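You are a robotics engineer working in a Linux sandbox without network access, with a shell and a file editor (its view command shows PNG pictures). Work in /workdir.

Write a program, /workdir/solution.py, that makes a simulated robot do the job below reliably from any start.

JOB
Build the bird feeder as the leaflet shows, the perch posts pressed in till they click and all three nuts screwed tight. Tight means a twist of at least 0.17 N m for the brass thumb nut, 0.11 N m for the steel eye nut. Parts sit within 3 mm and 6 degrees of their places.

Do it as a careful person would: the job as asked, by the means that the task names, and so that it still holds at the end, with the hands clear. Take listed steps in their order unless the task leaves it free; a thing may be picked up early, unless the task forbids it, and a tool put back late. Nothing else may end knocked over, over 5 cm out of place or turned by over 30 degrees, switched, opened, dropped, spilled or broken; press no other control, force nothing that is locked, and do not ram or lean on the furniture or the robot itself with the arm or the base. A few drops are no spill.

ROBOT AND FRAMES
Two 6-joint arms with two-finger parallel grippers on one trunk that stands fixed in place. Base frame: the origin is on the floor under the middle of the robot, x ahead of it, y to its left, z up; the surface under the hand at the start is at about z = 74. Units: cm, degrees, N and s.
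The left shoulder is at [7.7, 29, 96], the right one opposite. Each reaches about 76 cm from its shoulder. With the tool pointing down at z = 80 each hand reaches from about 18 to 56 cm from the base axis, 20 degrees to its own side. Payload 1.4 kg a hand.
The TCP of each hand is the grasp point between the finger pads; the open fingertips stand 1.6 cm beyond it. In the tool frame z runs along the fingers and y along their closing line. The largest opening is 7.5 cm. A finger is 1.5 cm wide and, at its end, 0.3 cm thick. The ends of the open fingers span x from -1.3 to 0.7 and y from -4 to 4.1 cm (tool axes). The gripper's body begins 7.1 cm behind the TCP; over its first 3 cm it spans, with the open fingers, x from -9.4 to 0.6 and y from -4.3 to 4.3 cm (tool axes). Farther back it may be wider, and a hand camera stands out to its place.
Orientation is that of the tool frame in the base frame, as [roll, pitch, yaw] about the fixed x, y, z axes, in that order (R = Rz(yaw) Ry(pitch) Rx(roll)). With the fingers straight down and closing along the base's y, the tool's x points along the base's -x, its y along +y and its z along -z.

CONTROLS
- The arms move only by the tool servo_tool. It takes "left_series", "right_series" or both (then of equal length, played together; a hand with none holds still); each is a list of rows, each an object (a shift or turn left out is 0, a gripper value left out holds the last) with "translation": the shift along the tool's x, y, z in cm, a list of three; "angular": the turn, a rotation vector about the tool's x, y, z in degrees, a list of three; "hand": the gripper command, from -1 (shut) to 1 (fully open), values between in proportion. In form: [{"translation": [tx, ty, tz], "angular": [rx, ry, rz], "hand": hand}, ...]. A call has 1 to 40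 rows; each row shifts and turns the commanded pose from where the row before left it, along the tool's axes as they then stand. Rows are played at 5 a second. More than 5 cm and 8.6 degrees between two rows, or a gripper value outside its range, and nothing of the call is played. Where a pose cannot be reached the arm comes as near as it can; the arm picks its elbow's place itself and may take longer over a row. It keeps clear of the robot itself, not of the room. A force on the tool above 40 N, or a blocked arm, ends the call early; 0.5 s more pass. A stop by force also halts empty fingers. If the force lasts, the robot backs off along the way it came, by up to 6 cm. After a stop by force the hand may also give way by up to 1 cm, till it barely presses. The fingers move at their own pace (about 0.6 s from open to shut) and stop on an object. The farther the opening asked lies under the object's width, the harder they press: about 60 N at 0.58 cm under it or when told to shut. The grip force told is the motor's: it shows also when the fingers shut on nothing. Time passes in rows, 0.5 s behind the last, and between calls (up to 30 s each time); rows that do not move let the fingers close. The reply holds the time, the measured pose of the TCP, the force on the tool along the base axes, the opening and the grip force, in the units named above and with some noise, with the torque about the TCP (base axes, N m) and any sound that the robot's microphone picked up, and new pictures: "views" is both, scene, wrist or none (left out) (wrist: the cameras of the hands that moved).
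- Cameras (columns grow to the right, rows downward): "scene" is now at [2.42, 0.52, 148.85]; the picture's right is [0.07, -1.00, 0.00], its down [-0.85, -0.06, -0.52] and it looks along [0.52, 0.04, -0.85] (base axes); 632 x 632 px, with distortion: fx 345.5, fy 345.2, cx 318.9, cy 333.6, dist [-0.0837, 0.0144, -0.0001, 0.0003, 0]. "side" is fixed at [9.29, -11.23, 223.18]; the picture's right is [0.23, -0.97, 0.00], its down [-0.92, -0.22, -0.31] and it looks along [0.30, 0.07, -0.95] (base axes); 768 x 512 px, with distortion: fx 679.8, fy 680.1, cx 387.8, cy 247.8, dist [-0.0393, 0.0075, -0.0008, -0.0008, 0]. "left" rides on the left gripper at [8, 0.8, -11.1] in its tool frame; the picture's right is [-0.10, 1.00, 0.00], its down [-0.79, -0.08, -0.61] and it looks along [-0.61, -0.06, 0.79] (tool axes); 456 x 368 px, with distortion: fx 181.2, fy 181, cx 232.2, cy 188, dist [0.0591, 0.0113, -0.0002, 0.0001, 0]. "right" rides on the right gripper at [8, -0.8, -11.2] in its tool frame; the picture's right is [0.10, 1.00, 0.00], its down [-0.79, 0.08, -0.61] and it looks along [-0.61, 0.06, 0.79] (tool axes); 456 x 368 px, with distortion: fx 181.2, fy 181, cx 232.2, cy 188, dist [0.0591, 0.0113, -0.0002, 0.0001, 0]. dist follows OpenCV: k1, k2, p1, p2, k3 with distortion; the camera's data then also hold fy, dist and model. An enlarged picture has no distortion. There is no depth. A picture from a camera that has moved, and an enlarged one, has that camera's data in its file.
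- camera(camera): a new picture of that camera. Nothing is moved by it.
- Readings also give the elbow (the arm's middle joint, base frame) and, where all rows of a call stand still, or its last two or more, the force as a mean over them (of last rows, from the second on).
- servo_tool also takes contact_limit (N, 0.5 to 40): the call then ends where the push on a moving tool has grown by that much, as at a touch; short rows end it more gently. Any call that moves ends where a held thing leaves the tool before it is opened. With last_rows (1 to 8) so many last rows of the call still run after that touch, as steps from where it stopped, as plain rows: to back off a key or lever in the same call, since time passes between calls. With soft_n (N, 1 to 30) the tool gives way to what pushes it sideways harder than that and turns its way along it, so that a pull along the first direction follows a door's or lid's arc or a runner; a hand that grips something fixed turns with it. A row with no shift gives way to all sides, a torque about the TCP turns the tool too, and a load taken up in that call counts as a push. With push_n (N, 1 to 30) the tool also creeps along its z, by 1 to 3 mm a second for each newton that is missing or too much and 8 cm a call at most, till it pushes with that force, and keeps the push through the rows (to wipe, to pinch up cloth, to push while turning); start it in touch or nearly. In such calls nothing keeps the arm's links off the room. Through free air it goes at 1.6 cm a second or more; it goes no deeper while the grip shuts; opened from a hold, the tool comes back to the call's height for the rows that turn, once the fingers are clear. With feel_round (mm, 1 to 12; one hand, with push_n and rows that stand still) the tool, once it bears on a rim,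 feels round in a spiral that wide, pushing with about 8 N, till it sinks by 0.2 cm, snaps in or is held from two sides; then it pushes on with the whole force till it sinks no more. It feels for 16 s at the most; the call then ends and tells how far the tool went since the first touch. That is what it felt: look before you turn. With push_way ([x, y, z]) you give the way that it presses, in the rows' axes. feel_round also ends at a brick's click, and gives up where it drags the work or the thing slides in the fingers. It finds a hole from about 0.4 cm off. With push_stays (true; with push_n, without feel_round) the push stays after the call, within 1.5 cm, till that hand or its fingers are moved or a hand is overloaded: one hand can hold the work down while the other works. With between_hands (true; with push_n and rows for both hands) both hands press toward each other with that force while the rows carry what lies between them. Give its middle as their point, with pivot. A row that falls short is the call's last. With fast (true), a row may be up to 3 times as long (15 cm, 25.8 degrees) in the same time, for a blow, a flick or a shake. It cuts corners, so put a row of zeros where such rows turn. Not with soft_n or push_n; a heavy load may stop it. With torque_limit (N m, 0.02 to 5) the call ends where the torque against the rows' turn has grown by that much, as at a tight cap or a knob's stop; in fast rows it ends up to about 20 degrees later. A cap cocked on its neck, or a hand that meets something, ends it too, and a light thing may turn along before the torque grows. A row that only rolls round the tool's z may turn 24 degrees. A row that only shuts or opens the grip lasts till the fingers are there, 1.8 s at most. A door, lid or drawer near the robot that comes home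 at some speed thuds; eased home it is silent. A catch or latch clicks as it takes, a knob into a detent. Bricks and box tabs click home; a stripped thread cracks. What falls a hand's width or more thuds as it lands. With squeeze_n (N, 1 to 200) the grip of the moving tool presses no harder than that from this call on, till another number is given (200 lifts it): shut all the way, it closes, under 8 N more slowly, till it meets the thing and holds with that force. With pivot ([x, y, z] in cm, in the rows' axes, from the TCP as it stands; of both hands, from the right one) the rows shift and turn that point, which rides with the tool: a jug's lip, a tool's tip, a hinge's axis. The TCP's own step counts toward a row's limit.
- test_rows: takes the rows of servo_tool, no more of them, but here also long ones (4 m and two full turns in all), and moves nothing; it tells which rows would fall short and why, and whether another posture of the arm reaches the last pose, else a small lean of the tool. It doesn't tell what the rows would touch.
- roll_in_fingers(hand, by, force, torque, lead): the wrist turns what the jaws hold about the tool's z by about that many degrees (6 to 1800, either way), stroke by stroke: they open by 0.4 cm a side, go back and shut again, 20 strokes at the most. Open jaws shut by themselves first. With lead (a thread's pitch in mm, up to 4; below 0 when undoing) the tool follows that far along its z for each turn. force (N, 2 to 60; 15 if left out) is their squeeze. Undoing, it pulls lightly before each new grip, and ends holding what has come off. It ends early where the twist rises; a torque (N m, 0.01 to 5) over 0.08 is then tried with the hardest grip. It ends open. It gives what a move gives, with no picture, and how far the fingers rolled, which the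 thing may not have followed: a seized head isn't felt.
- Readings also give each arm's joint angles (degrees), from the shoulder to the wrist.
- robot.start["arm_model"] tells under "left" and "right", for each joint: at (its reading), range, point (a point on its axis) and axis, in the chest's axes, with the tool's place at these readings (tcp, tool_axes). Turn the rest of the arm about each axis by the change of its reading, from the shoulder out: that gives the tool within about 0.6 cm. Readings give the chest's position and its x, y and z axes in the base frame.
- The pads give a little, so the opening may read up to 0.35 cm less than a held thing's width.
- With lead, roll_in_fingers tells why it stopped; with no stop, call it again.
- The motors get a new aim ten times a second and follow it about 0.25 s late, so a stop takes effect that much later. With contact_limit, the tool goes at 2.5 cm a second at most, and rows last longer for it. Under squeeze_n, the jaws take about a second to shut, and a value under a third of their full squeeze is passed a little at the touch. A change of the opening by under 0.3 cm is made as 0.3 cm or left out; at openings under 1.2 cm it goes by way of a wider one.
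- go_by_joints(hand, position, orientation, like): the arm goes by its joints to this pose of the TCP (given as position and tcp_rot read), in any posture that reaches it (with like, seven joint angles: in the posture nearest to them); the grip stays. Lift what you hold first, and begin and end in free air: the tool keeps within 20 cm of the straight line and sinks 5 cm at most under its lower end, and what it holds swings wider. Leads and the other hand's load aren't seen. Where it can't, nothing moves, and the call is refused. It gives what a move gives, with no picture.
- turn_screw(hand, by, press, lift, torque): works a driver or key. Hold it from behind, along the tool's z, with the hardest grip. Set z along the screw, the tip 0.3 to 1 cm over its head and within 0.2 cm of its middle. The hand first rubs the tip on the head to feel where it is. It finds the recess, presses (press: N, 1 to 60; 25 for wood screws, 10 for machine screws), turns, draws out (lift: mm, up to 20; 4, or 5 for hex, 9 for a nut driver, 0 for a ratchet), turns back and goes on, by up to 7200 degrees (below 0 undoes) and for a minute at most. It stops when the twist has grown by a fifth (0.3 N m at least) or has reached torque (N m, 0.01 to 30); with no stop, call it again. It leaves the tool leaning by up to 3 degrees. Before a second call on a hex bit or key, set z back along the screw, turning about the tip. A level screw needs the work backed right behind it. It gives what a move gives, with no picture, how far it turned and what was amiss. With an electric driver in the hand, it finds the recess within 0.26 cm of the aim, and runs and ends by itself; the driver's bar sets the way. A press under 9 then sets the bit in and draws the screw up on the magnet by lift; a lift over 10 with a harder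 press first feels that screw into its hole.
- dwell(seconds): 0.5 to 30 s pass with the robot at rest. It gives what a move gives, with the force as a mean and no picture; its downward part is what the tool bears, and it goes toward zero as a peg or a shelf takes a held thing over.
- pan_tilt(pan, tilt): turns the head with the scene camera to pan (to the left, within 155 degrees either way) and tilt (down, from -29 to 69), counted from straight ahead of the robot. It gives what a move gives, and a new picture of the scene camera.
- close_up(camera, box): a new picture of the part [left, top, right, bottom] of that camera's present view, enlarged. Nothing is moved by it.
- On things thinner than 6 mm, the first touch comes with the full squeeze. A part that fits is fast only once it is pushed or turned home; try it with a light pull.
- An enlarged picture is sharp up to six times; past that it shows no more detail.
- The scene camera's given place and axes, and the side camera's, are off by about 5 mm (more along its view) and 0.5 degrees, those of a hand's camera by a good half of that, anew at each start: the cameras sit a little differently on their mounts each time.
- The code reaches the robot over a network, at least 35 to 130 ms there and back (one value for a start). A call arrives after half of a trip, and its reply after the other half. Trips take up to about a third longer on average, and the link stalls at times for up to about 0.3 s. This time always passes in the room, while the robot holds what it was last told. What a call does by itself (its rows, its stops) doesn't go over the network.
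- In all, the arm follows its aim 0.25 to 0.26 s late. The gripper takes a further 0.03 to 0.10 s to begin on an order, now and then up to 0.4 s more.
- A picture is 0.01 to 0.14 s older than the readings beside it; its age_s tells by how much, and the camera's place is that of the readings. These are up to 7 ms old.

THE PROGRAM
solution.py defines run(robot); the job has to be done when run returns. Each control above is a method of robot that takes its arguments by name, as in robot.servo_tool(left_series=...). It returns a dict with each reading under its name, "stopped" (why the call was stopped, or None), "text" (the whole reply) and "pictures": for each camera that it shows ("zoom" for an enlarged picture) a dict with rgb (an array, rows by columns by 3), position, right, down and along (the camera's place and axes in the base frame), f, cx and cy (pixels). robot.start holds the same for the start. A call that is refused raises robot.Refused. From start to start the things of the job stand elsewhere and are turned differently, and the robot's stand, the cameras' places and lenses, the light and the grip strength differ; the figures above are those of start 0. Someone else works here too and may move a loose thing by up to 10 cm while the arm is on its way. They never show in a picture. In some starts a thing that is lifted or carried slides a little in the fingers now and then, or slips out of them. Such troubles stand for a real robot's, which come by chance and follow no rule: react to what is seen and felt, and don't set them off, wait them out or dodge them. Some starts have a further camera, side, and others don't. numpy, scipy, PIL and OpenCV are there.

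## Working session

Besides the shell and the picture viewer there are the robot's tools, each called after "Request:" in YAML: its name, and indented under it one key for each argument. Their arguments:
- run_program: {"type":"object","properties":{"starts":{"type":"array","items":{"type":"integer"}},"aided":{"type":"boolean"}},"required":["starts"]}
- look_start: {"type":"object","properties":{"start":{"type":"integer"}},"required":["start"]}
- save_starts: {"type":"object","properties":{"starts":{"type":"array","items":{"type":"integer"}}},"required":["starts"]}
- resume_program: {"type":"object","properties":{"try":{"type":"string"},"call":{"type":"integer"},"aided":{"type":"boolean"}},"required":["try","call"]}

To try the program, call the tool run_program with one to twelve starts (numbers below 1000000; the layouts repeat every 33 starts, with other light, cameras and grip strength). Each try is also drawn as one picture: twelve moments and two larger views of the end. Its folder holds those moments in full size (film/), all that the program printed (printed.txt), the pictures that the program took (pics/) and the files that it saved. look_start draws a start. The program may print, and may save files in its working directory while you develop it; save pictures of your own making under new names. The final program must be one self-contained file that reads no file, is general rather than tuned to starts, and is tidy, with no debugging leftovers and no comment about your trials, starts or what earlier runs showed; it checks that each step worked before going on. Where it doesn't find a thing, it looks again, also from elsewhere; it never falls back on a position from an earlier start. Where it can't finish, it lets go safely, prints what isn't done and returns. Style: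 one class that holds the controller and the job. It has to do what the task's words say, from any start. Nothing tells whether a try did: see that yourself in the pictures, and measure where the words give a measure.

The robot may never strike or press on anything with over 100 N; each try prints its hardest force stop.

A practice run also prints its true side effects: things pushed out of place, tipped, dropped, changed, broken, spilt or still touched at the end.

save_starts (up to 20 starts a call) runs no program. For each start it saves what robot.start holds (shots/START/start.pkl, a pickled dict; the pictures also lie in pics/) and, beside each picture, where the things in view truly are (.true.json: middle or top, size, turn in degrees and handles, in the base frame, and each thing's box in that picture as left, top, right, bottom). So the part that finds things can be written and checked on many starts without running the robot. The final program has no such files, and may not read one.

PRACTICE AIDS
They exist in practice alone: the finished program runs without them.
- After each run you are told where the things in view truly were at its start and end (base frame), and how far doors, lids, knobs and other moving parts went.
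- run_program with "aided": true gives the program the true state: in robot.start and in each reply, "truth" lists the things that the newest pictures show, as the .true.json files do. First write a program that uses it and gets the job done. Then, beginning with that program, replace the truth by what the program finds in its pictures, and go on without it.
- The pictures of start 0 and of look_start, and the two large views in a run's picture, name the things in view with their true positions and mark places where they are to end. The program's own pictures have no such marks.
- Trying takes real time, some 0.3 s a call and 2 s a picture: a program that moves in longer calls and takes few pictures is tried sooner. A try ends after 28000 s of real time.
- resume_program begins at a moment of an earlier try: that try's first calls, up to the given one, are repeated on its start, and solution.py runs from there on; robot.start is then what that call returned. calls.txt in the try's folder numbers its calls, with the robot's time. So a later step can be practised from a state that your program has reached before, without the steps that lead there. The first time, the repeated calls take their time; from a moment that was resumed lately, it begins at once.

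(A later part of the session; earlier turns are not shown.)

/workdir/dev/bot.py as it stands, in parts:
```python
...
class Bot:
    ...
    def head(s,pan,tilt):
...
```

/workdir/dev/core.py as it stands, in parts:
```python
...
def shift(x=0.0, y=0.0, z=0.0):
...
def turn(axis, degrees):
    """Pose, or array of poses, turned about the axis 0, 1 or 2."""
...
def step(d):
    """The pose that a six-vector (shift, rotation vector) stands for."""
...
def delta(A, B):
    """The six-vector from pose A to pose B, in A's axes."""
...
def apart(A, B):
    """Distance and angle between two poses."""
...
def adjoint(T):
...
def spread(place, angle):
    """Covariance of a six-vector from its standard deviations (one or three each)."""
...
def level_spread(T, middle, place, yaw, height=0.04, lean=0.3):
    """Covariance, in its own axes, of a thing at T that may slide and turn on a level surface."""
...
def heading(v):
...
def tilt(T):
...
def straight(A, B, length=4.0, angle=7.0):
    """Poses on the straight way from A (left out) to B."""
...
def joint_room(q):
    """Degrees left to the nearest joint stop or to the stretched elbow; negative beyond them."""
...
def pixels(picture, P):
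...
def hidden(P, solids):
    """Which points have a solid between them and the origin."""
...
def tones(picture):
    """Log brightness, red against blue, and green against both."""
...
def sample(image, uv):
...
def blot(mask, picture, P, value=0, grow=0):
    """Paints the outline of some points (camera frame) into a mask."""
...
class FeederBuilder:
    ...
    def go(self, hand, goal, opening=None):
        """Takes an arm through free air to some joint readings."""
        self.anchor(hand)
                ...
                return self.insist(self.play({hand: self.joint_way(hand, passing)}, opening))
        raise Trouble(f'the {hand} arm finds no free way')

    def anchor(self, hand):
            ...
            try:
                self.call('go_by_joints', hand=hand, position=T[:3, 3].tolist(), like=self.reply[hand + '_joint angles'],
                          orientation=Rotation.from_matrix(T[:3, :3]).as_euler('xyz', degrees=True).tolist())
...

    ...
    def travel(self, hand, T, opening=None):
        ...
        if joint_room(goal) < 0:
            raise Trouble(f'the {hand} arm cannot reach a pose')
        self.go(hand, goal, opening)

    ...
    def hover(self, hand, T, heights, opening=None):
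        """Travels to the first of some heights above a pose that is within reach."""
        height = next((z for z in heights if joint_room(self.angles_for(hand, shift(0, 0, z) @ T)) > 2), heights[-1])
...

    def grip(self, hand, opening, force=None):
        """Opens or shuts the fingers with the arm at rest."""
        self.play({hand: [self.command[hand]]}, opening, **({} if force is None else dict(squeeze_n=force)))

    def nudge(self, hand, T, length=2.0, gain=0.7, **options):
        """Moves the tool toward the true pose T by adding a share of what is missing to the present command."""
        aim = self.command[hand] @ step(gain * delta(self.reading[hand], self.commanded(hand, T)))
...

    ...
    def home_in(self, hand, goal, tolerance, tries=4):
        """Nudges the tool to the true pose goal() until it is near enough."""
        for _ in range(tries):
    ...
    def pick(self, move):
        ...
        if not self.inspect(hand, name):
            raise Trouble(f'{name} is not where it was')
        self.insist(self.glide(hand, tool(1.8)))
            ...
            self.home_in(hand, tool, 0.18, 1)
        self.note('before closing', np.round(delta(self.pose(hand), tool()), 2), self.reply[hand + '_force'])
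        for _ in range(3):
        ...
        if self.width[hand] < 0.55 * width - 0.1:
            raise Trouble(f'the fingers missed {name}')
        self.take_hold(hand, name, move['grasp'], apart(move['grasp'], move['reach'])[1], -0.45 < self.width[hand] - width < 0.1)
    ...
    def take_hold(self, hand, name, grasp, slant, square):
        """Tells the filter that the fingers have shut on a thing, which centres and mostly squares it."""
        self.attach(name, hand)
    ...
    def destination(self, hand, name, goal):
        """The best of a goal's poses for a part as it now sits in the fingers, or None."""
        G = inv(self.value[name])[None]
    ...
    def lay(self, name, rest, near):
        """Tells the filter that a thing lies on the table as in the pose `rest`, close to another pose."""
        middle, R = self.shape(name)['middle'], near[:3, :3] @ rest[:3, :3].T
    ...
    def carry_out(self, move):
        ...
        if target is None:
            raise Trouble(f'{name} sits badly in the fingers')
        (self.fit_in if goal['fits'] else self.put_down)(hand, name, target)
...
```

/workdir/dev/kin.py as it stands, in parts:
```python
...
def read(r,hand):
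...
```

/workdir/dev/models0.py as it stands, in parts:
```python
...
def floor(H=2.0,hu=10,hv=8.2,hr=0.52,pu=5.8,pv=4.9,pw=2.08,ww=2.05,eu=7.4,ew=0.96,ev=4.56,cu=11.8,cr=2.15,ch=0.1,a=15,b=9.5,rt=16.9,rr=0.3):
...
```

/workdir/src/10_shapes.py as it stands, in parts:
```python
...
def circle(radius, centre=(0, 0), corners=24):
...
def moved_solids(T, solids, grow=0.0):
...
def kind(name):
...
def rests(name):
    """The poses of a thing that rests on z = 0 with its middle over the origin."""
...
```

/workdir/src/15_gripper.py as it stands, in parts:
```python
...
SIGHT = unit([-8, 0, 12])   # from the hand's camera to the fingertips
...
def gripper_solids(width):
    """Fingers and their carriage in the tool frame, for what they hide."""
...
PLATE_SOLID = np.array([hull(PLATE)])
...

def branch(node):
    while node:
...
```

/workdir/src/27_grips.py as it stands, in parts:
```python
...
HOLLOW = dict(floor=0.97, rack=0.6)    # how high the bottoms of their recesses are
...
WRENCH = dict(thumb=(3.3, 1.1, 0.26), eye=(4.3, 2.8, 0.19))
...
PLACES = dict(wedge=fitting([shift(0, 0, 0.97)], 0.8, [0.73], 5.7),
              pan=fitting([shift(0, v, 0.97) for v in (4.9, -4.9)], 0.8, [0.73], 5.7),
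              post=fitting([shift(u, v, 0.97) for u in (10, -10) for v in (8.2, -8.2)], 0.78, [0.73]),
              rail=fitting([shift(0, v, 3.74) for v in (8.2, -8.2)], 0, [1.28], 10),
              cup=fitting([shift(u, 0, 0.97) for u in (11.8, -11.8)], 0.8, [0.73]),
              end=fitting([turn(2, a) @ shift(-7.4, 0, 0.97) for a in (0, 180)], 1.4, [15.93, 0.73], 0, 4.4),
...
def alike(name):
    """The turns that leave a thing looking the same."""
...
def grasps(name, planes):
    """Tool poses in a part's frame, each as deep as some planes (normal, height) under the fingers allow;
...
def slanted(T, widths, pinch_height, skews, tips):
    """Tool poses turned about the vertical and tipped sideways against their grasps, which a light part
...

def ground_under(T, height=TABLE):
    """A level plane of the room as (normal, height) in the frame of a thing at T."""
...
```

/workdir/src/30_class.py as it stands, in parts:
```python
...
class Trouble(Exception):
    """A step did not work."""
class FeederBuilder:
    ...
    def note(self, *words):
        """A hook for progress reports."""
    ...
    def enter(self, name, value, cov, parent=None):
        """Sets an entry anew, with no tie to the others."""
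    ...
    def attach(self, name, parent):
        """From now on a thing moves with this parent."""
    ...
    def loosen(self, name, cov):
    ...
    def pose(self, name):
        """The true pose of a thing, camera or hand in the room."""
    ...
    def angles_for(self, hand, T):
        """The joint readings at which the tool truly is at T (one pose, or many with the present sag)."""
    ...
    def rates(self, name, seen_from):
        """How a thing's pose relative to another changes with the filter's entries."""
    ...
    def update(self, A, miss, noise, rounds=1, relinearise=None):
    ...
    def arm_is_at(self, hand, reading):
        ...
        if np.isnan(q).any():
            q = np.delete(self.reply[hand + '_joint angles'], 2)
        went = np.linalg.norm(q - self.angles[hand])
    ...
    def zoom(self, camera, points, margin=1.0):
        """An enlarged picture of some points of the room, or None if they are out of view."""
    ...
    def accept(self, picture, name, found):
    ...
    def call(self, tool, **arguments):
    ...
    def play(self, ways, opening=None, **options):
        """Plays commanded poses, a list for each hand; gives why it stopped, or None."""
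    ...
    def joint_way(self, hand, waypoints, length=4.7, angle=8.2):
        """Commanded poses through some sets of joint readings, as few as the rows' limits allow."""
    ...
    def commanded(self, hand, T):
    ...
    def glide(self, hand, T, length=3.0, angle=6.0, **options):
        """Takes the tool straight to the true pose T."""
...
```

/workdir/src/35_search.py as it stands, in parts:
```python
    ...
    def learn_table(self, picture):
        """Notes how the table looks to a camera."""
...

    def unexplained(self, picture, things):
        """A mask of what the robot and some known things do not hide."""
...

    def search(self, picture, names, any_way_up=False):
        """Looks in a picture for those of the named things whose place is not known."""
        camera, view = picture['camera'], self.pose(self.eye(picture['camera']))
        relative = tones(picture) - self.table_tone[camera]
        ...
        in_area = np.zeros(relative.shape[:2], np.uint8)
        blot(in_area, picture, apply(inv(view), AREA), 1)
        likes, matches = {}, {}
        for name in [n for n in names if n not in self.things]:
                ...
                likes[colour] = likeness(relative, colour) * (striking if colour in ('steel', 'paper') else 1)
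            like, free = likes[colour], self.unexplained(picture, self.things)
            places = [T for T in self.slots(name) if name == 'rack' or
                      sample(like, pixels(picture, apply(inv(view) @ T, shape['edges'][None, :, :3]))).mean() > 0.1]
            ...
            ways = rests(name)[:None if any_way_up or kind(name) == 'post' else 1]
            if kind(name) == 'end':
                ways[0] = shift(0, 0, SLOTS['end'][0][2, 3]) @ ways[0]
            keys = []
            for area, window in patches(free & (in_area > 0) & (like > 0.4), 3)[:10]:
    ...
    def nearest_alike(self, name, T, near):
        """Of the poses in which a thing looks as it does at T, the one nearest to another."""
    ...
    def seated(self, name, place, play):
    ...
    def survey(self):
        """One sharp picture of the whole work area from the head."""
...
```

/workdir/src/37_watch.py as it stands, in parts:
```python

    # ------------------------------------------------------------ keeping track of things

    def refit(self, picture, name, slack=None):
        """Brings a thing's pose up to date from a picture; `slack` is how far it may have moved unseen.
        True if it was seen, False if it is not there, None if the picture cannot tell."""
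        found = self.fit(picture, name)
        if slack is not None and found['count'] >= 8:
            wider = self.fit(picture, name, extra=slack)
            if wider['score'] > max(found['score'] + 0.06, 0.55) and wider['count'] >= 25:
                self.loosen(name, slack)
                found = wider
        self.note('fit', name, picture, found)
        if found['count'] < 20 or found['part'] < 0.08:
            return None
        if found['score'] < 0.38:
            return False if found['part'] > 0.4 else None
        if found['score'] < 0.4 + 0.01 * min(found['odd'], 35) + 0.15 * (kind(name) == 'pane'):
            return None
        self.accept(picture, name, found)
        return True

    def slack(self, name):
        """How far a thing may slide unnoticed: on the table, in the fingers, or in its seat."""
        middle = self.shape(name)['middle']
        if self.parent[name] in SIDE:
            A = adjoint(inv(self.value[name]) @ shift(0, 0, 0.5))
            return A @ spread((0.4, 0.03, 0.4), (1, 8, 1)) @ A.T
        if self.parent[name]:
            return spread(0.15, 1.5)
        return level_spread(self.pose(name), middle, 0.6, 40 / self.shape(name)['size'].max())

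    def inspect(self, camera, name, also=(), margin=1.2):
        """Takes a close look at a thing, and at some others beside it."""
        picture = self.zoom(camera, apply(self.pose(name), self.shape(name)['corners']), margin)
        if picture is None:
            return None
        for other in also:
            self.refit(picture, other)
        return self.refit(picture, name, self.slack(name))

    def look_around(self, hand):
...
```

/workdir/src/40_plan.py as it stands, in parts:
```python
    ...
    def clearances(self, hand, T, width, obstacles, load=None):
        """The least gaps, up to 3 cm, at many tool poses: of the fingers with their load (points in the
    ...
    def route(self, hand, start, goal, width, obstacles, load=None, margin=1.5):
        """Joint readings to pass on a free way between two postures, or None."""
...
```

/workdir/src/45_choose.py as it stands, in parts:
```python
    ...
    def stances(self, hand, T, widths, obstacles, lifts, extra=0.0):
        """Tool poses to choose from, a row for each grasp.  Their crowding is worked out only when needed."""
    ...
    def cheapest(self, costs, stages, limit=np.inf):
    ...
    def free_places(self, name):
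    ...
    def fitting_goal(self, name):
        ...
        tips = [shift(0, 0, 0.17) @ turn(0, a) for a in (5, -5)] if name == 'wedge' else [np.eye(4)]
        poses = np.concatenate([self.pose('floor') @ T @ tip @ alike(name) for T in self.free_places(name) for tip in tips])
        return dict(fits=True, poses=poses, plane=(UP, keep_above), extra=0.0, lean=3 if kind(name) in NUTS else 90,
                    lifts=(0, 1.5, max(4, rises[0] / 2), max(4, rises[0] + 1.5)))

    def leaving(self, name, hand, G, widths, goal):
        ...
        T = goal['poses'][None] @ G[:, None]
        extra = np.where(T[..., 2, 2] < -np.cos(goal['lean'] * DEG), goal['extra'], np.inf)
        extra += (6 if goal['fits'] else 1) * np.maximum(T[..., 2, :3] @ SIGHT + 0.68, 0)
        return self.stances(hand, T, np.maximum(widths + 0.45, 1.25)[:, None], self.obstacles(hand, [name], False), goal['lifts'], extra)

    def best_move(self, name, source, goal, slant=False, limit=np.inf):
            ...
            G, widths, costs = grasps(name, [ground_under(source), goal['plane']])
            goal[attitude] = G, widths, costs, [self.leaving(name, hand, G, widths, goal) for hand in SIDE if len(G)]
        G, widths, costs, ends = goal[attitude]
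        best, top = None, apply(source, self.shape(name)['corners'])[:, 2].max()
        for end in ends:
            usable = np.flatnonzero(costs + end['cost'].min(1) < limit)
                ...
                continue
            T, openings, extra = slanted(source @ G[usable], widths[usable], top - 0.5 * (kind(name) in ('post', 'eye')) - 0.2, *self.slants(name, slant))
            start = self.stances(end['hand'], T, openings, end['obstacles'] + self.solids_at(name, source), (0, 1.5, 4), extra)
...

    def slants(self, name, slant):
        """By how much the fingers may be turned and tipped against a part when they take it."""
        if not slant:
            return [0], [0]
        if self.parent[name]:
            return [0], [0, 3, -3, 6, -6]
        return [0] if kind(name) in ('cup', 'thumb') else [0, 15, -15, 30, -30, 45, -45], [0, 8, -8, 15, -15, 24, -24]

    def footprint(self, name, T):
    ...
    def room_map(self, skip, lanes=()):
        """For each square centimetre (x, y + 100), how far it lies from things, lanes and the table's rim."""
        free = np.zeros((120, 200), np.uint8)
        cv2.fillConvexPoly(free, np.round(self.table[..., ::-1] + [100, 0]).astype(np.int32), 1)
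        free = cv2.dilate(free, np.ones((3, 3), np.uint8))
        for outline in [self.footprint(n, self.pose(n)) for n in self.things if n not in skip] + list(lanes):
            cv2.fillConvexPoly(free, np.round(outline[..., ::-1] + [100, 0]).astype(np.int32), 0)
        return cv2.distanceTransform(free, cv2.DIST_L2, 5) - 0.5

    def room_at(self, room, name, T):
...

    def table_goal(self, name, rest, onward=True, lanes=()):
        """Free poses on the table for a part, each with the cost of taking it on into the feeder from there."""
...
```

```bash
cd /workdir; python3 - <<'E'
def sub(f,a,b,n=1):
    s=open(f).read(); assert s.count(a)==n,(f,a,s.count(a)); open(f,'w').write(s.replace(a,b))
f='src/35_search.py'
sub(f,'''    def unexplained(self, picture, things):''','''    def learn_extent(self, picture):
        """Notes the usable part of the table: what the things span, and what is seen to be bare in front of them."""
        outline = np.vstack([self.footprint(n, self.pose(n)) for n in self.things])
        ahead = np.arange(max(outline[..., 0].min(), 20), 18, -1.0)
        uv = pixels(picture, apply(inv(self.pose('scene')), box(ahead, range(-36, 37, 4), (TABLE,))))
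        off = sample(tones(picture), uv.reshape(len(ahead), -1, 2)) - self.table_tone['scene']
        bare = (np.abs(off) < [0.35, 0.1, 0.06]).all(2).mean(1) > 0.8
        edge = ahead[np.argmin(np.r_[bare[:-1], False])] + 2
        front = np.float32([[[edge, -36]], [[edge, 36]]])[:2 * (edge < ahead[0])]
        self.table = cv2.convexHull(np.vstack([outline, front]))

    def unexplained(self, picture, things):''')
sub(f,'''    def search(self, picture, names, any_way_up=False):
        """Looks in a picture for those of the named things whose place is not known."""
''','''    def search(self, picture, names, any_way_up=False, on_floor=False):
        """Looks in a picture for those of the named things whose place is not known: on the table, or
        else on the feeder's floor."""
''')
sub(f,'''        blot(in_area, picture, apply(inv(view), AREA), 1)
''','''        blot(in_area, picture, apply(inv(view), apply(self.pose('floor'), SHAPES['floor']['corners']) if on_floor else AREA), 1)
''')
sub(f,'''            like, free = likes[colour], self.unexplained(picture, self.things)
''','''            like, free = likes[colour], self.unexplained(picture, [n for n in self.things if n != 'floor' or not on_floor])
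''')
sub(f,'''            if kind(name) == 'end':
                ways[0] = shift(0, 0, SLOTS['end'][0][2, 3]) @ ways[0]
''','''            if on_floor:
                ways = [shift(0, 0, SHAPES['floor']['size'][2]) @ T for T in ways]
            elif kind(name) == 'end' and not any_way_up:
                ways = [shift(0, 0, HOLLOW['rack']) @ T for T in ways]
''')
s=open(f).read()
s+='''
    def forget(self, name):
        self.things.remove(name)
        self.seat.pop(name, None)
        self.fast.discard(name)
        self.enter(name, self.pose(name), spread(1, 1))

    def take_stock(self):
        """Parks the arms, checks from the head that things are where they were, and looks for the others."""
        for hand in SIDE:
            self.park(hand)
        picture = self.survey()
        for name in [n for n in self.things if kind(n) not in ('rod', 'leaflet') and self.parent[n] not in SIDE]:
            if name in HOLLOW:
                self.follow(name)
            elif self.refit(picture, name) is False and self.inspect('scene', name) is False:
                self.forget(name)
        self.search_thoroughly(picture, THINGS)
        self.note('survey', picture)

    def search_thoroughly(self, picture, names):
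        """Searches for things as they are laid out, and for those that were lost also as they may have fallen."""
        self.search(picture, names)
        for on_floor in (False, True):
            lost = [n for n in names if n in self.value and n not in self.things]
            if lost and 'floor' in self.things:
                self.search(picture, lost, True, on_floor)

    def table_points(self):
        """Points just over the bare table, and which of them the head cannot see well."""
        P = box(range(17, 82, 2), range(-54, 55, 2), (TABLE + 0.7,))
        for name in self.things:
            P = P[gaps_between(P[:, None, :2], self.footprint(name, self.pose(name))[:, 0]) > 0.7]
        view = inv(self.pose('scene'))
        solids = [moved_solids(view @ self.pose(n), self.shape(n)['solids'], 0.4) for n in self.things if self.parent[n] not in SIDE]
        return P, hidden(apply(view, P), np.concatenate(solids + [moved_solids(view, PLATE_SOLID, 1.0)]))

    def viewpoints(self, points):
        """Postures for a look with a hand's camera, as (hand, joint readings, which of some points it sees)."""
        obstacles, found = self.obstacles(), []
        for hand, s in SIDE.items():
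            T = np.array([shift(6, 30 * s, z) @ turn(2, -s * swing) @ shift(out) @ turn(1, 180 - lean) @ turn(2, roll)
                          for z, swing, out, lean, roll in itertools.product(
                              (96, 104), range(-30, 81, 15), (24, 34, 44, 54, 62), (0, 25, 50), (0, 70, -70))])
            T = T[joint_room(self.angles_for(hand, T)) > 5]
            for tool in T[np.minimum(*self.clearances(hand, T, 7.5, obstacles)) > 2.5] if not self.held(hand) else []:
                view = inv(tool @ self.value[hand + ' eye'])
                P = apply(view, points)
                seen = (np.abs(P[:, 0]) < 0.9 * P[:, 2]) & (np.abs(P[:, 1] + 0.25 * P[:, 2]) < 0.55 * P[:, 2])
                seen &= np.linalg.norm(P, axis=1) < 40
                if seen.any():
                    solids = [moved_solids(view, np.array([o[2] for o in obstacles]), 0.3), moved_solids(view @ tool, gripper_solids(7.5), 0.3)]
                    seen[seen] = ~hidden(P[seen], np.concatenate(solids))
                    found.append((hand, self.angles_for(hand, tool), seen))
        return found

    def hunt(self, names):
        """Looks for one of some things: from the head, then with the hands, first where the head cannot see."""
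        self.take_stock()
        points, blind = self.table_points()
        worth, views = np.where(blind, 1, 0.03), []
        for _ in range(14):
            if any(n in self.things for n in names):
                return
            views = views or self.viewpoints(points)
            hand, q, seen = max(views, key=lambda view: worth[view[2]].sum())
            self.park(OTHER[hand])
            self.go(hand, q, 7.5)
            self.look_around(hand)
            best = points[seen & (worth >= 0.5 * worth[seen].max())]
            for side in (best[best[:, 1] <= np.median(best[:, 1])], best[best[:, 1] > np.median(best[:, 1])]):
                picture = self.zoom(hand, side, 4)
                if picture is not None:
                    self.search_thoroughly(picture, THINGS)
                    self.note('hunted', picture)
            worth[seen] *= 0.01
        raise Trouble(f'no {kind(names[0])} is to be seen')
'''
open(f,'w').write(s)

f='src/15_gripper.py'
sub(f,'''def branch(node):''','''def gaps_between(outlines, other, ways=np.zeros((1, 2))):
    """The gaps in plan between convex outlines and another one; the outlines may be swept along some ways."""
    D = circle(1, corners=360).T
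    return ((other @ D).min(0) - (outlines @ D).max(-2) - np.maximum(ways @ D, 0)).max(-1)


def branch(node):''')

open('src/37_watch.py','w').write('''
    # ------------------------------------------------------------ keeping track of things

    def refit(self, picture, name, keen=False):
        """Brings a thing's pose up to date from a picture.  A loose thing that fits badly is also sought
        round about, and with `keen` any thing is.  True if it was seen, False if it is not there, None if
        the picture cannot tell."""
        found, slack, widened = self.fit(picture, name), self.slack(name), 0
        for scale, count, score in ((1, 25, 0.55), (12, 60, 0.65)) if keen or self.parent.get(name, name) is None else ():
            if found['count'] >= 8 and (found['score'] < 0.72 or (keen and scale == 1)):
                wider = self.fit(picture, name, extra=scale * slack)
                if wider['score'] > max(found['score'] + 0.06, score) and wider['count'] >= count:
                    found, widened = wider, scale
        self.note('fit', name, picture, found)
        if found['count'] < 20 or found['part'] < 0.08:
            return None
        if found['score'] < 0.38:
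            return False if found['part'] > 0.4 else None
        if found['score'] < 0.4 + 0.01 * min(found['odd'], 35) + 0.15 * (kind(name) in ('pane', 'rod')):
            return None
        if name not in SIDE and (widened or found['odd'] > 20):
            self.loosen(name, max(widened, 0.1) * slack)
        if picture['camera'] in SIDE and found['odd'] > 20 and self.parent.get(name) not in SIDE:
            self.loosen(picture['camera'] + ' local', spread(0.1, 0.15))
        self.accept(picture, name, found)
        return True

    def slack(self, name):
        """How far a thing may slide unnoticed: on the table, in the fingers, or in its seat."""
        if name in SIDE or kind(name) == 'rod':
            return np.zeros((6, 6))
        if self.parent[name] in SIDE:
            A = adjoint(inv(self.value[name]) @ shift(0, 0, 0.5))
            return A @ spread((0.4, 0.03, 0.4), (1, 8, 1)) @ A.T
        if self.parent[name]:
            return spread(0.15, 1.5)
        return level_spread(self.pose(name), self.shape(name)['middle'], 0.6, 40 / self.shape(name)['size'].max(), 0.01, 0.05)

    def inspect(self, camera, name, also=(), margin=1.2):
        """Takes a close look at a thing, and at some others beside it."""
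        picture = self.zoom(camera, apply(self.pose(name), self.shape(name)['corners']), margin)
        if picture is None:
            return None
        for other in also:
            self.refit(picture, other)
        return self.refit(picture, name, True)

    def follow(self, name):
        """Keeps track of the floor or the rack from the head, however far it has been shifted."""
        T, shape = self.pose(name), self.shape(name)
        self.loosen(name, level_spread(T, shape['middle'], 0.03, 0.1, 0, 0))
        if self.inspect('scene', name, margin=2.5) is not False:
            return
        picture, fits = self.zoom('scene', apply(T, shape['corners']), 11), []
        for way in box(*[np.arange(-10.5, 11, 3.5)] * 2, (0,)):
            self.value[name] = shift(*way) @ T
            fits.append(self.fit(picture, name, extra=level_spread(T, shape['middle'], 1.8, 8)))
        self.value[name] = T
        found = max(fits, key=lambda f: f['score'] * (f['part'] > 0.2))
        if found['score'] < 0.55:
            raise Trouble(f'the {name} is not to be seen')
        self.loosen(name, level_spread(T, shape['middle'], 10, 20, 0.01, 0.05))
        self.accept(picture, name, found)
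        raise Trouble(f'the {name} has been moved')

    def look_around(self, hand):
        """Fits the larger things that a hand's camera sees, which also tells where the hand is."""
        ahead = apply(self.pose(hand + ' eye'), box((-9, 9), (-8, 3), (10,)))
        picture = self.zoom(hand, ahead, 0)
        view = inv(self.pose(hand + ' eye'))
        if hand not in self.table_tone:
            self.learn_table(picture)
        large = [n for n in self.things if self.shape(n)['size'].max() > 11 and kind(n) not in ('leaflet', 'pane') and self.parent[n] not in SIDE]
        size = np.array(picture['rgb'].shape[1::-1])
        spans = {n: np.ptp(np.clip(pixels(picture, apply(view @ self.pose(n), self.shape(n)['corners'])), 0, size), axis=0) for n in large}
        for name in sorted((n for n in large if spans[n].min() > 25), key=lambda n: -spans[n].sum())[:4]:
            self.refit(picture, name)

    def learn_fingers(self, hand):
        """Finds how the hand's camera sits, from the open fingers in its picture."""
        picture = self.zoom(hand, apply(self.pose(hand), box((-3, 1), (-5.5, 5.5), (-3, 1.6))), 0.5)
        return self.refit(picture, hand)
''')

f='src/45_choose.py'
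sub(f,'''        poses = np.concatenate([self.pose('floor') @ T @ tip @ alike(name) for T in self.free_places(name) for tip in tips])
        return dict(fits=True, poses=poses, plane=(UP, keep_above), extra=0.0, lean=3 if kind(name) in NUTS else 90,
                    lifts=(0, 1.5, max(4, rises[0] / 2), max(4, rises[0] + 1.5)))
''','''        turns = alike('thumb' if kind(name) in NUTS else name)
        poses = np.concatenate([self.pose('floor') @ T @ tip @ turns for T in self.free_places(name) for tip in tips])
        return dict(fits=True, poses=poses, plane=(UP, keep_above), extra=0.0,
                    lifts=(0, 1.5, max(4, rises[0] / 2), max(4, rises[0] + 1.5)))
''')
sub(f,'''        extra = np.where(T[..., 2, 2] < -np.cos(goal['lean'] * DEG), goal['extra'], np.inf)
        extra += (6 if goal['fits'] else 1) * np.maximum(T[..., 2, :3] @ SIGHT + 0.68, 0)
        return self.stances(hand, T, np.maximum(widths + 0.45, 1.25)[:, None], self.obstacles(hand, [name], False), goal['lifts'], extra)
''','''        extra = goal['extra'] + (6 if goal['fits'] else 1) * np.maximum(T[..., 2, :3] @ SIGHT + 0.68, 0)
        if goal['fits'] and kind(name) in NUTS:    # the first stroke has to be made with the same grip
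            stroke = 15 * run_lengths((joint_room(self.angles_for(hand, T)) > 4).reshape(len(G), -1, 24)).reshape(extra.shape)
            lean = np.arccos(np.clip(-T[..., 2, 2], -1, 1)) / DEG
            extra += np.where((stroke > 120) & (lean < 27), 0.01 * np.maximum(210 - stroke, 0) + 0.04 * lean, np.inf)
        return self.stances(hand, T, np.maximum(widths + 0.45, 1.25)[:, None], self.obstacles([name]), goal['lifts'], extra)
''')
sub(f,'''            goal[attitude] = G, widths, costs, [self''','''            costs = costs + 0.5 * self.setbacks * self.rng.random(len(G))
            goal[attitude] = G, widths, costs, [self''')
sub(f,'''        best, top = None, apply(source, self.shape(name)['corners'])[:, 2].max()
''','''        best = None
''')
sub(f,'''slanted(source @ G[usable], widths[usable], top - 0.5 * (kind(name) in ('post', 'eye')) - 0.2, *self.slants(name, slant))''',
'''self.approaches(name, source, G[usable], widths[usable], slant)''')
sub(f,'''    def slants(self, name, slant):
        """By how much the fingers may be turned and tipped against a part when they take it."""
        if not slant:
            return [0], [0]
        if self.parent[name]:
            return [0], [0, 3, -3, 6, -6]
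        return [0] if kind(name) in ('cup', 'thumb') else [0, 15, -15, 30, -30, 45, -45], [0, 8, -8, 15, -15, 24, -24]
''','''    def best_hold(self, name, choices, obstacles, slant=False, way=None):
        """The best of some grasps (poses, widths, costs) to take hold of a thing where it is, and perhaps
        to drag it some way; or None."""
        G, widths, costs = choices
        source, best = self.pose(name), None
        T, openings, extra = self.approaches(name, source, G, widths, slant)
        costs, each = (costs[:, None] + extra).ravel() + 0.5 * self.setbacks * self.rng.random(extra.size), T.shape[1]
        T, openings = T.reshape(-1, 1, 4, 4), openings.reshape(-1, 1)
        for hand in SIDE if len(G) else ():
            stages = [self.stances(hand, T, openings, obstacles, (0, 1.5, 4))]
            if way is not None:
                stages.append(self.stances(hand, shift(*way) @ T, openings, self.obstacles(self.group(name)), (0, 4)))
            found = self.cheapest(costs, stages, best['cost'] if best else np.inf)
            if found:
                cost, k, _ = found
                best = dict(name=name, hand=hand, cost=cost, grasp=G[k // each], width=widths[k // each],
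                            reach=inv(source) @ T[k, 0], opening=openings[k, 0])
        return best

    def group(self, name):
        """A thing with all that it stands in and all that stands in that."""
        root = self.parent[name] or name
        return [n for n in self.things if root in (n, self.parent[n])]

    def approaches(self, name, source, G, widths, slant):
        """Tool poses that lead to some grasps of a thing, square to them or, with `slant`, also askew."""
        skews, tips = [0], [0]
        if slant and (self.parent[name] or name in STANDS.values() or name == 'floor'):
            tips = [0, 3, -3, 6, -6]
        elif slant:
            skews, tips = [0] if kind(name) in ('cup', 'thumb') else [0, 15, -15, 30, -30, 45, -45], [0, 8, -8, 15, -15, 24, -24]
        top = apply(source, self.shape(name)['corners'])[:, 2].max()
        return slanted(source @ G, widths, top - 0.5 * (kind(name) in ('post', 'eye')) - 0.2, skews, tips)
''')
sub(f,'''        free = cv2.dilate(free, np.ones((3, 3), np.uint8))
''','''        free = cv2.dilate(free, np.ones((3, 3), np.uint8))
        points, blind = self.table_points()
        x, y = points[blind, :2].astype(int).T
        free[x, y + 100] = 0
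''')
sub(f,'''how far it lies from things, lanes and the table's rim.''','''how far it lies from things, lanes, the head's
        blind spots and the table's rim.''')
s=open(f).read(); i=s.index('    def table_goal(')
s=s[:i]+'''    def table_goal(self, name, rest, onward, lanes=()):
        """Free poses on the table for a part; with `onward`, each with the cost of taking it on into the feeder."""
        room, fitting, poses, extra = self.room_map([name], lanes), onward and self.fitting_goal(name), [], []
        standing = tilt(rest) < 5
        for (x, y), yaw in itertools.product(self.free_spots(room, name, 14), range(0, self.shape(name)['headings'] if standing else 360, 20)):
            T = shift(x, y, TABLE) @ turn(2, yaw) @ rest
            spare = self.room_at(room, name, T)
            if spare > 1:
                move = onward and self.best_move(name, T, fitting, limit=min(extra, default=5) + 3)
                poses += list(T @ alike(name)) if standing else [T]
                far = np.hypot(x - 6, abs(y) - 30)
                cost = move['cost'] if move else 9 + 0.3 * max(far - 42, 0) + 0.3 * max(3 - spare, 0)
                extra += [cost] * (len(poses) - len(extra))
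        return self.resting_goal(poses or [shift(999, 0, TABLE) @ rest], extra or [0])

    def resting_goal(self, poses, extra):
        return dict(fits=False, poses=np.array(poses), extra=np.array(extra), lifts=(0, 1.5, 4), plane=ground_under(poses[0]))

    def move_to(self, name, goal, limit=np.inf):
        """The best way to take a part from where it is to a goal, askew only if that helps much."""
        move = self.best_move(name, self.pose(name), goal, False, limit)
        if not move or (goal['fits'] and move['cost'] > 4):
            move = self.best_move(name, self.pose(name), goal, True, move['cost'] if move else limit) or move
        return move

    def plan(self, name):
        """The best next move for a part: into the feeder, or to a place from where that can be done."""
        move = self.move_to(name, self.fitting_goal(name), 9)
        if (not move or move['cost'] > 5) and kind(name) != 'pane' and self.can_take(name):
            for rest in rests(name)[1::-1] if name == 'eye' else rests(name)[:1]:
                move = self.move_to(name, self.table_goal(name, rest, True), move['cost'] - 1.5 if move else np.inf) or move
        return move

    def can_take(self, name, skip=(), more=()):
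        """The best hold on a part where it lies, with some things left out and some obstacles added."""
        choices = grasps(name, [ground_under(self.pose(name))])
        return self.best_hold(name, choices, self.obstacles(skip) + list(more), True)
'''
open(f,'w').write(s)
sub('src/27_grips.py','''def ground_under(''','''def run_lengths(fine):
    """For each entry along the last axis, how many entries in a row are true from it backward, round the end."""
    return np.cumprod([np.roll(fine, k, -1) for k in range(fine.shape[-1])], 0).sum(0)


def ground_under(''')
E
cat > src/50_move.py <<'E'

    # ------------------------------------------------------------ travelling

    def go(self, hand, goal, opening=None):
        """Takes an arm through free air to some joint readings."""
        self.anchor(hand)
        name = self.held(hand)
        load = None if name is None else apply(self.value[name], self.shape(name)['edges'][::3, :3])
        skip = [n for n in self.things if name and name in (n, self.parent[n])]
        obstacles, width = self.obstacles(skip, OTHER[hand]), max(self.width[hand], opening or 0)
        for margin in (2.8, 2.2, 1.6, 1.2, 0.8):
            passing = self.route(hand, self.angles[hand], goal, width, obstacles, load, margin)
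            if passing is not None:
                return self.insist(self.play({hand: self.joint_way(hand, passing)}, opening))
        raise Trouble(f'the {hand} arm finds no free way')

    def anchor(self, hand):
        """Rows count from the commanded pose, which a stop shifts unseen; a move by joints sets it anew."""
        if hand in self.adrift:
            self.adrift.discard(hand)
            T = self.reading[hand]
            with contextlib.suppress(Trouble):
                self.call('go_by_joints', hand=hand, position=T[:3, 3].tolist(), like=self.reply[hand + '_joint angles'],
                          orientation=Rotation.from_matrix(T[:3, :3]).as_euler('xyz', degrees=True).tolist())
                self.command[hand] = T

    def insist(self, trouble):
        if trouble:
            raise Trouble(trouble)

    def travel(self, hand, T, opening=None):
        goal = self.angles_for(hand, T)
        if joint_room(goal) < 0:
            raise Trouble(f'the {hand} arm cannot reach a pose')
        self.go(hand, goal, opening)

    def park(self, hand):
        if np.abs(self.angles[hand] - PARK).max() > 3:
            self.go(hand, PARK)

    def hover(self, hand, T, heights, opening=None):
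        """Travels to the first of some heights above a pose that is within reach."""
        height = next((z for z in heights if joint_room(self.angles_for(hand, shift(0, 0, z) @ T)) > 2), heights[-1])
        self.travel(hand, shift(0, 0, height) @ T, opening)

    def grip(self, hand, opening, force=None):
        """Opens or shuts the fingers with the arm at rest."""
        self.play({hand: [self.command[hand]]}, opening, **({} if force is None else dict(squeeze_n=force)))

    def nudge(self, hand, T, length=2.0, gain=1.0):
        """Moves the tool toward the true pose T by adding a share of what is missing to the present command."""
        aim = self.command[hand] @ step(gain * delta(self.reading[hand], self.commanded(hand, T)))
        return self.play({hand: straight(self.command[hand], aim, length, 5)})

    def slide(self, hand, way, length):
        """Shifts the tool by a vector of the room, in rows of some length."""
        return self.nudge(hand, shift(*way) @ self.pose(hand), length)

    def lift(self, hand, height=4.0):
        """Raises the tool by some height, or as much of it as the arm can."""
        heights = [z for z in np.linspace(height, 0.5, 12) if joint_room(self.angles_for(hand, shift(0, 0, z) @ self.pose(hand))) > -3]
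        if heights:
            self.insist(self.slide(hand, heights[0] * UP, 1.0))

    def home_in(self, hand, goal, tolerance, tries=4):
        """Nudges the tool to the true pose goal() until it is near enough."""
        for _ in range(tries):
            far, turned = apart(self.pose(hand), goal())
            if far + 0.05 * turned < tolerance:
                break
            self.insist(self.nudge(hand, goal(), gain=0.7))

    # ------------------------------------------------------------ handling parts

    def make_sure(self, hand, name, planned):
        """Checks that a thing that a hand is about to take is still near the pose that was planned with."""
        seen = [self.inspect(hand, name)]
        if not seen[0]:
            seen.append(self.inspect('scene', name))
        if False in seen and True not in seen:
            if name not in self.seat and name not in HOLLOW:
                self.forget(name)
            raise Trouble(f'{name} is not where it was')
        middle = self.shape(name)['middle']
        if np.linalg.norm(apply(self.pose(name), middle) - apply(planned, middle)) > 1.5:
            raise Trouble(f'{name} has been moved')

    def close_on(self, move):
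        """Brings the open fingers round a thing, by sight, and shuts them."""
        hand, name, width, planned = move['hand'], move['name'], move['width'], self.pose(move['name'])

        def tool(height=0.0):
            return shift(0, 0, height) @ self.pose(name) @ move['reach']

        self.park(OTHER[hand])
        wider = np.minimum(move['opening'] + np.array([1.2, 0.5, 0]) * (name not in HOLLOW), 7.5)
        fingers, body = self.clearances(hand, np.array([tool()] * 3), wider, self.obstacles())
        self.hover(hand, tool(), (6, 5, 4), wider[np.argmax((fingers > fingers[2] - 0.02) & (body > min(body[2], 1.5) - 0.02))])
        self.look_around(hand)
        self.make_sure(hand, name, planned)
        self.insist(self.glide(hand, tool(1.8)))
        self.make_sure(hand, name, planned)
        self.home_in(hand, lambda: tool(1.8), 0.22, 2)
        free = self.reply[hand + '_force'][2]
        self.insist(self.slide(hand, tool(0.08)[:3, 3] - self.pose(hand)[:3, 3], 0.3))
        self.inspect(hand, name)
        for _ in range(2):
            if self.reply[hand + '_force'][2] > free + 5:
                self.insist(self.slide(hand, 0.25 * UP, 0.3))
                break
            self.home_in(hand, tool, 0.18, 1)
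        self.note('before closing', np.round(delta(self.pose(hand), tool()), 2), self.reply[hand + '_force'])
        for left in (2, 1, 0):
            self.grip(hand, 0, SQUEEZE.get(kind(name), 45))
            self.note('closed', self.width[hand], width)
            if self.width[hand] < width + 0.1 or not left:
                break
            self.grip(hand, self.width[hand] + 0.6)
        if self.width[hand] < 0.55 * width - 0.1:
            raise Trouble(f'the fingers missed {name}')
        self.pinch[hand] = self.width[hand]

    def pick(self, move):
        hand, name = move['hand'], move['name']
        self.close_on(move)
        self.take_hold(hand, name, move['grasp'], apart(move['grasp'], move['reach'])[1], -0.45 < self.width[hand] - move['width'] < 0.1)
        self.lift_out(hand)
        if self.inspect(hand, name) is False and not self.inspect('scene', name):
            raise Trouble(f'{name} sits badly in the fingers')
        self.note('in hand', np.round(delta(move['grasp'], inv(self.value[name])) * [1, 1, 1, 57, 57, 57], 2))

    def lift_out(self, hand):
        """Raises a hand, so far that what it holds comes clear of any rod or groove."""
        name, height = self.held(hand), 4.0
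        for place in PLACES[kind(name)].poses if name and kind(name) in PLACES else ():
            off = (inv(self.pose('floor')) @ self.pose(name) - place)[:3, 3]
            if np.hypot(*off[:2]) < 2:
                height = max(height, PLACES[kind(name)].rises[0] + 1.5 - off[2])
        self.lift(hand, height)

    def take_hold(self, hand, name, grasp, slant, square):
        """Tells the filter that the fingers have shut on a thing, which centres and mostly squares it."""
        self.attach(name, hand)
        A, pitch = adjoint(grasp), (1 if kind(name) == 'thumb' else 5) + slant
        self.loosen(name, A @ spread((0.05 + slant / 60, 0.5, 0.04 + slant / 100), (5 + slant, pitch / 6, 8 + slant)) @ A.T)
        across = [1, 3, 5]

        def linearise():
            held = self.value[name] @ grasp
            return (adjoint(inv(grasp)) @ self.rates(name, hand))[across], delta(held, np.eye(4))[across]

        self.update(*linearise(), (spread(0.03, 0.6) if square else spread(0.2, 20))[across][:, across], 3, linearise)

    def let_go(self, hand, parent):
        name = self.held(hand)
        self.grip(hand, max(self.width[hand] + 0.5, 1.25))
        self.attach(name, parent)
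        self.loosen(name, spread((0.1, 0.1, 0.2), 1.5))

    def destination(self, hand, goal):
        """The best of a goal's poses for a part as it now sits in the fingers, or None."""
        name = self.held(hand)
        raised = dict(goal, poses=shift(0, 0, 0.35) @ goal['poses'])
        found = self.cheapest(np.zeros(1), [self.leaving(name, hand, inv(self.value[name])[None], np.array([self.width[hand]]), raised)])
        return found and goal['poses'][found[2][0]]

    def lay(self, name, rest, near):
        """Tells the filter that a thing lies on the table as in the pose `rest`, close to another pose."""
        middle, R = self.shape(name)['middle'], near[:3, :3] @ rest[:3, :3].T
        T = turn(2, heading((R[0, 0] + R[1, 1], R[1, 0] - R[0, 1]))) @ rest
        T[:2, 3] += (apply(near, middle) - apply(T, middle))[:2]
        self.enter(name, T, level_spread(T, middle, 0.4, 6))

    def put_down(self, hand, T):
        name = self.held(hand)

        def tool(height=0.0):
            return shift(0, 0, height) @ T @ inv(self.value[name])

        self.hover(hand, tool(), (4, 3, 2))
        self.look_around(hand)
        self.inspect(hand, name)
        self.insist(self.glide(hand, tool(0.5)))
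        self.home_in(hand, lambda: tool(0.5), 0.25, 2)
        self.insist(self.slide(hand, (tool(-0.12)[2, 3] - self.pose(hand)[2, 3]) * UP, 0.15))
        self.note('put', np.round(delta(self.pose(name), T), 2), self.reply[hand + '_force'])
        self.let_go(hand, None)
        self.grip(hand, min(self.width[hand] + 0.7, 7.5))
        self.lay(name, T, self.pose(name))
        self.lift(hand)
        self.make_sure(hand, name, self.pose(name))

    def carry_out(self, move):
        self.pick(move)
        target = self.destination(move['hand'], move['goal'])
        if target is None:
            raise Trouble(f'{move["name"]} sits badly in the fingers')
        (self.fit_in if move['goal']['fits'] else self.put_down)(move['hand'], target)
E
cat > src/55_fit_in.py <<'E'

    # ------------------------------------------------------------ fitting parts in

    def mates(self, name, place):
        """For each foot of a part at its place, the fitted part that it meets there."""
        others = [n for n in self.seat if kind(n) == MATES.get(kind(name))]
        return [min(others, key=lambda n: np.linalg.norm(self.seat[n][:2, 3] - foot[:2]))
                for foot in apply(place, PLACES[kind(name)].feet) if others]

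    def followed(self, name, place):
        """A place on the floor, shifted and turned as the parts that it meets sit within their play."""
        mouths = apply(place, PLACES[kind(name)].feet + PLACES[kind(name)].rises[0] * UP)
        off = np.array([apply(self.value[n] @ inv(self.seat[n]), p) - p for n, p in zip(self.mates(name, place), mouths)])
        if not len(off):
            return place
        arm = mouths - mouths.mean(0)
        yaw = np.cross(arm, off)[:, 2].sum() / ((arm ** 2).sum() + 1)
        return shift(*np.clip(off.mean(0), -0.25, 0.25)) @ place @ turn(2, yaw / DEG)

    def over(self, name, place, height=0.0):
        """The tool pose that holds a part some way above a place on the floor."""
        return self.pose('floor') @ shift(0, 0, height) @ self.followed(name, place) @ inv(self.value[name])

    def offsets(self, name, place):
        """How far the feet of a part are from where they belong: sideways, and each one's height."""
        feet = PLACES[kind(name)].feet
        off = apply(inv(self.pose('floor')) @ self.pose(name), feet) - apply(self.followed(name, place), feet)
        self.note('offsets', off.ravel())
        return np.linalg.norm(off[:, :2], axis=1).max(), off[:, 2]

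    def sight(self, camera, name, place):
        """Takes close looks at a part over its place, and at what it meets there."""
        T, feet = self.pose(name), PLACES[kind(name)].feet
        others = ['floor'] + sorted(set(self.mates(name, place))) + ['bar'] * (kind(name) == 'thumb')
        seen = [self.inspect(camera, name, others, 2.5)]
        for foot in apply(T, feet) if camera in SIDE and np.ptp(feet[:, 0]) > 13 else []:
            ray = apply(inv(self.pose(self.eye(camera))), foot)
            if np.abs(ray[:2]).max() < 0.9 * ray[2]:
                picture = self.zoom(camera, [foot], 3.0)
                seen.append([self.refit(picture, n) for n in others + [name]][-1])
        return any(seen) or seen[0]

    def watch(self, hand, name, place):
        """Follows the floor and a part at its place; a long part is also looked at from the head."""
        self.follow('floor')
        long = np.ptp(PLACES[kind(name)].feet[:, 0]) > 13
        seen = [self.sight(camera, name, place) for camera in ['scene'] * int(long) + [hand]]
        return any(seen) or seen[-1]

    def bring_over(self, hand, place, clear):
        """Carries a part to `clear` above the height at which it first meets its place."""
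        name = self.held(hand)
        rise = PLACES[kind(name)].rises[0]
        self.park(OTHER[hand])
        self.follow('floor')
        self.hover(hand, self.over(name, place), rise + np.array([4, 2.5, 1.5]))
        self.follow('floor')
        self.look_around(hand)
        self.inspect(hand, name, sorted(set(self.mates(name, place))), 4)
        self.insist(self.glide(hand, self.over(name, place, rise + clear + 0.2), 1.5))
        self.sight('scene', name, place)
        self.sight(hand, name, place)

    def lead_in(self, hand, place, rise, clear, on_rod):
        """Lowers a part into the mouth of a hole or groove, or onto a rod, `rise` above its place.  While
        it bears on the rim, it is lifted and tried again, each time a little farther aside; a part that
        already rides on a rod is turned about it instead."""
        name = self.held(hand)
        depth, reach = min(rise - 0.15, 0.6), max(np.abs(PLACES[kind(name)].feet).max(), 4)
        inward = -0.12 * np.sign(place[1, 3]) * (kind(name) == 'pane')    # the groove's inner lip slopes into it
        for attempt in range(14):
            x, y, yaw = self.rng.normal(0, 0.013 * attempt * (attempt > 1), 3)
            if on_rod:
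                T = self.pose(name)
                yaw = heading((inv(T) @ self.pose('floor') @ place)[:2, 0]) + 15 * yaw
                self.insist(self.glide(hand, shift(0, 0, rise + clear - self.offsets(name, place)[1].mean()) @ T @ turn(2, yaw) @ inv(self.value[name])))
            else:
                aim = shift(x, y + inward, 0) @ place @ turn(2, yaw / reach / DEG)
                self.home_in(hand, lambda: self.over(name, aim, rise + clear), 0.09)
            self.note('aimed', attempt)
            self.insist(self.slide(hand, -(self.offsets(name, place)[1].mean() - rise + depth) * UP, 0.2))
            if on_rod and attempt:
                axis = self.command[hand] @ self.value[name]
                self.insist(self.play({hand: [axis @ turn(2, a) @ inv(self.value[name]) for a in (1, 2, 3, 1.5, 0, -1, -2, -3, -1.5, 0)]}))
            self.note('pushed', self.reply[hand + '_force'])
            self.watch(hand, name, place)
            aside, heights = self.offsets(name, place)
            if heights.mean() < rise - depth / 2 and heights.max() < rise - depth / 3 and aside < 0.4:
                return
            self.insist(self.slide(hand, (depth + clear) * UP, 0.45))
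        raise Trouble(f'{name} does not go in')

    def lower(self, hand, place, height):
        """Takes a part that has been led in straight down to some height above its place."""
        name = self.held(hand)
        left = self.offsets(name, place)[1].mean() - height
        for most in [1.5] + [4] * 9:
            if left < 0.25:
                return
            self.insist(self.slide(hand, -min(left, most) * self.pose('floor')[:3, 2], 0.7))
            self.note('lowered', self.reply[hand + '_force'])
            if left > 1 or self.offsets(name, place)[1].mean() - height > 0.25:
                self.follow('floor')
                self.inspect('scene' if kind(name) == 'pane' else hand, name, ['floor'], 2.5)
            aside, heights = self.offsets(name, place)
            before, left = left, heights.mean() - height
            if left > 0.25 and (left > before - 0.15 or np.ptp(heights) > 1 or aside > 0.6):
                break
        raise Trouble(f'{name} jams')

    def fit_in(self, hand, target):
        """Puts the part that a hand holds into the feeder, at a pose in the room, and checks its seat."""
        name, clicks = self.held(hand), self.clicks
        place, rises = inv(self.pose('floor')) @ target, PLACES[kind(name)].rises
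        seat = self.nearest_alike(name, min(self.free_places(name), key=lambda T: apart(T, place)[0]), place)
        if kind(name) in NUTS:
            return self.start_nut(hand, seat)
        clear = 0.65 if kind(name) == 'pane' else 0.3
        self.bring_over(hand, place, clear)
        for rise, below in zip(rises, rises[1:] + [-0.3]):
            self.lead_in(hand, place, rise, clear, rise < rises[0])
            self.lower(hand, place, below + 0.4)
        self.let_go(hand, 'floor')
        self.lift(hand)
        self.check_seat(hand, name, seat)
        self.seated(name, seat, spread((0.06, 0.06, 0.04), 0.3))
        if kind(name) == 'post' and self.clicks > clicks:
            self.fast.add(name)

    def check_seat(self, hand, name, seat):
        """Makes sure that a part that was let go has sunk into its place."""
        seen = [self.watch(hand, name, seat)]
        for again in (True, False):
            aside, heights = self.offsets(name, seat)
            there = aside < 0.45 and heights.max() < 0.45 and tilt(inv(seat) @ self.value[name]) < 9
            self.note('left at', seen, there)
            if there and (True in seen or not (again or False in seen)):
                return
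            if again:
                self.park(hand)
                self.loosen(name, spread((0.1, 0.1, 0.2), 1.5))
                seen.append(self.sight('scene', name, seat))
        if True not in seen:
            self.forget(name)
        raise Trouble(f'{name} does not sit in its place')

    # ------------------------------------------------------------ posts and nuts

    def press_post(self, name):
        """Takes a post from above and presses it down till it clicks."""
        G = (shift(0, 0, 3.1) @ turn(2, np.arange(0, 360, 15))[:, None] @ turn(1, 180 + np.arange(-30, 31, 5))).reshape(-1, 4, 4)
        move = self.best_hold(name, (G, np.full(len(G), 1.59), 3 * (1 + G[:, 2, 2])), self.obstacles([name]))
        if not move:
            raise Trouble(f'{name} is out of reach')
        hand, clicks = move['hand'], self.clicks
        self.close_on(move)
        start = self.command[hand]
        for _ in range(16):
            stopped = self.slide(hand, -0.35 * UP, 0.18)
            self.note('press', self.reading[hand][:3, 3], self.reply[hand + '_force'], self.clicks - clicks)
            if self.clicks > clicks or stopped or self.reply[hand + '_force'][2] > 34:
                break
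        self.play({hand: straight(self.command[hand], start, 0.7)})
        self.grip(hand, 3.0)
        self.lift(hand)
        if self.clicks > clicks:
            self.fast.add(name)
        elif self.setbacks < 2:
            raise Trouble(f'{name} does not click')

    def stroke(self, hand, name, G, opening):
        """The widest stroke about a nut's axis that a hand can make at the grasp G: the heading of its
        middle on the floor, and half its span."""
        tools = self.pose('floor') @ shift(*(inv(self.pose('floor')) @ self.nut_axis(name))[:3, 3]) @ shift(0, 0, 0.3) @ turn(2, np.arange(0, 360, 5)) @ G
        fingers, body = self.clearances(hand, tools, opening, self.obstacles([name]))
        runs = run_lengths((joint_room(self.angles_for(hand, tools)) > 4) & (fingers > 0.03) & (body > 0.5))
        half = 2.5 * (runs.max() - 1)
        return 5 * runs.argmax() - half, half

    def nut_axis(self, name, middle=0.0):
        """The pose, with some heading on the floor, in which a nut is tight on the thread that it is nearest to."""
        now = (inv(self.pose('floor')) @ self.pose(name))[:3, 3]
        place = min(PLACES[kind(name)].poses, key=lambda T: np.linalg.norm(T[:3, 3] - now))
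        x, y, z = self.followed(name, place)[:3, 3]
        return self.pose('floor') @ shift(*(now[:2] if name in self.seat else (x, y)), z) @ turn(2, middle)

    def swing(self, hand, axis, G, angle, heights, pace, **options):
        """Takes the tool round a nut's axis to an angle, and from one height to another, in rows of `pace`
        degrees.  Gives why it stopped, and how far it turned clockwise."""
        def now():
            return heading((inv(axis) @ self.pose(hand) @ inv(G))[:2, 0])

        start = now()
        count = 2 + int(abs(angle - start) / pace)
        way = [self.commanded(hand, axis @ shift(0, 0, z) @ turn(2, a) @ G)
               for a, z in zip(np.linspace(start, angle, count)[1:], np.linspace(*heights, count)[1:])]
        stopped = self.play({hand: way}, **options, **(dict(fast=True) if pace > 6 else {}))
        if stopped and 'torque' not in stopped:
            raise Trouble(stopped)
        return stopped, start - now()

    def start_nut(self, hand, seat):
        """Sets the nut that a hand holds on its thread and gives it a first stroke."""
        name = self.held(hand)
        rise, opening = PLACES[kind(name)].rises[0], WRENCH[kind(name)][0]
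        middle, half = self.stroke(hand, name, inv(self.value[name]), opening, seat)
E
```

```text
(no output)
```

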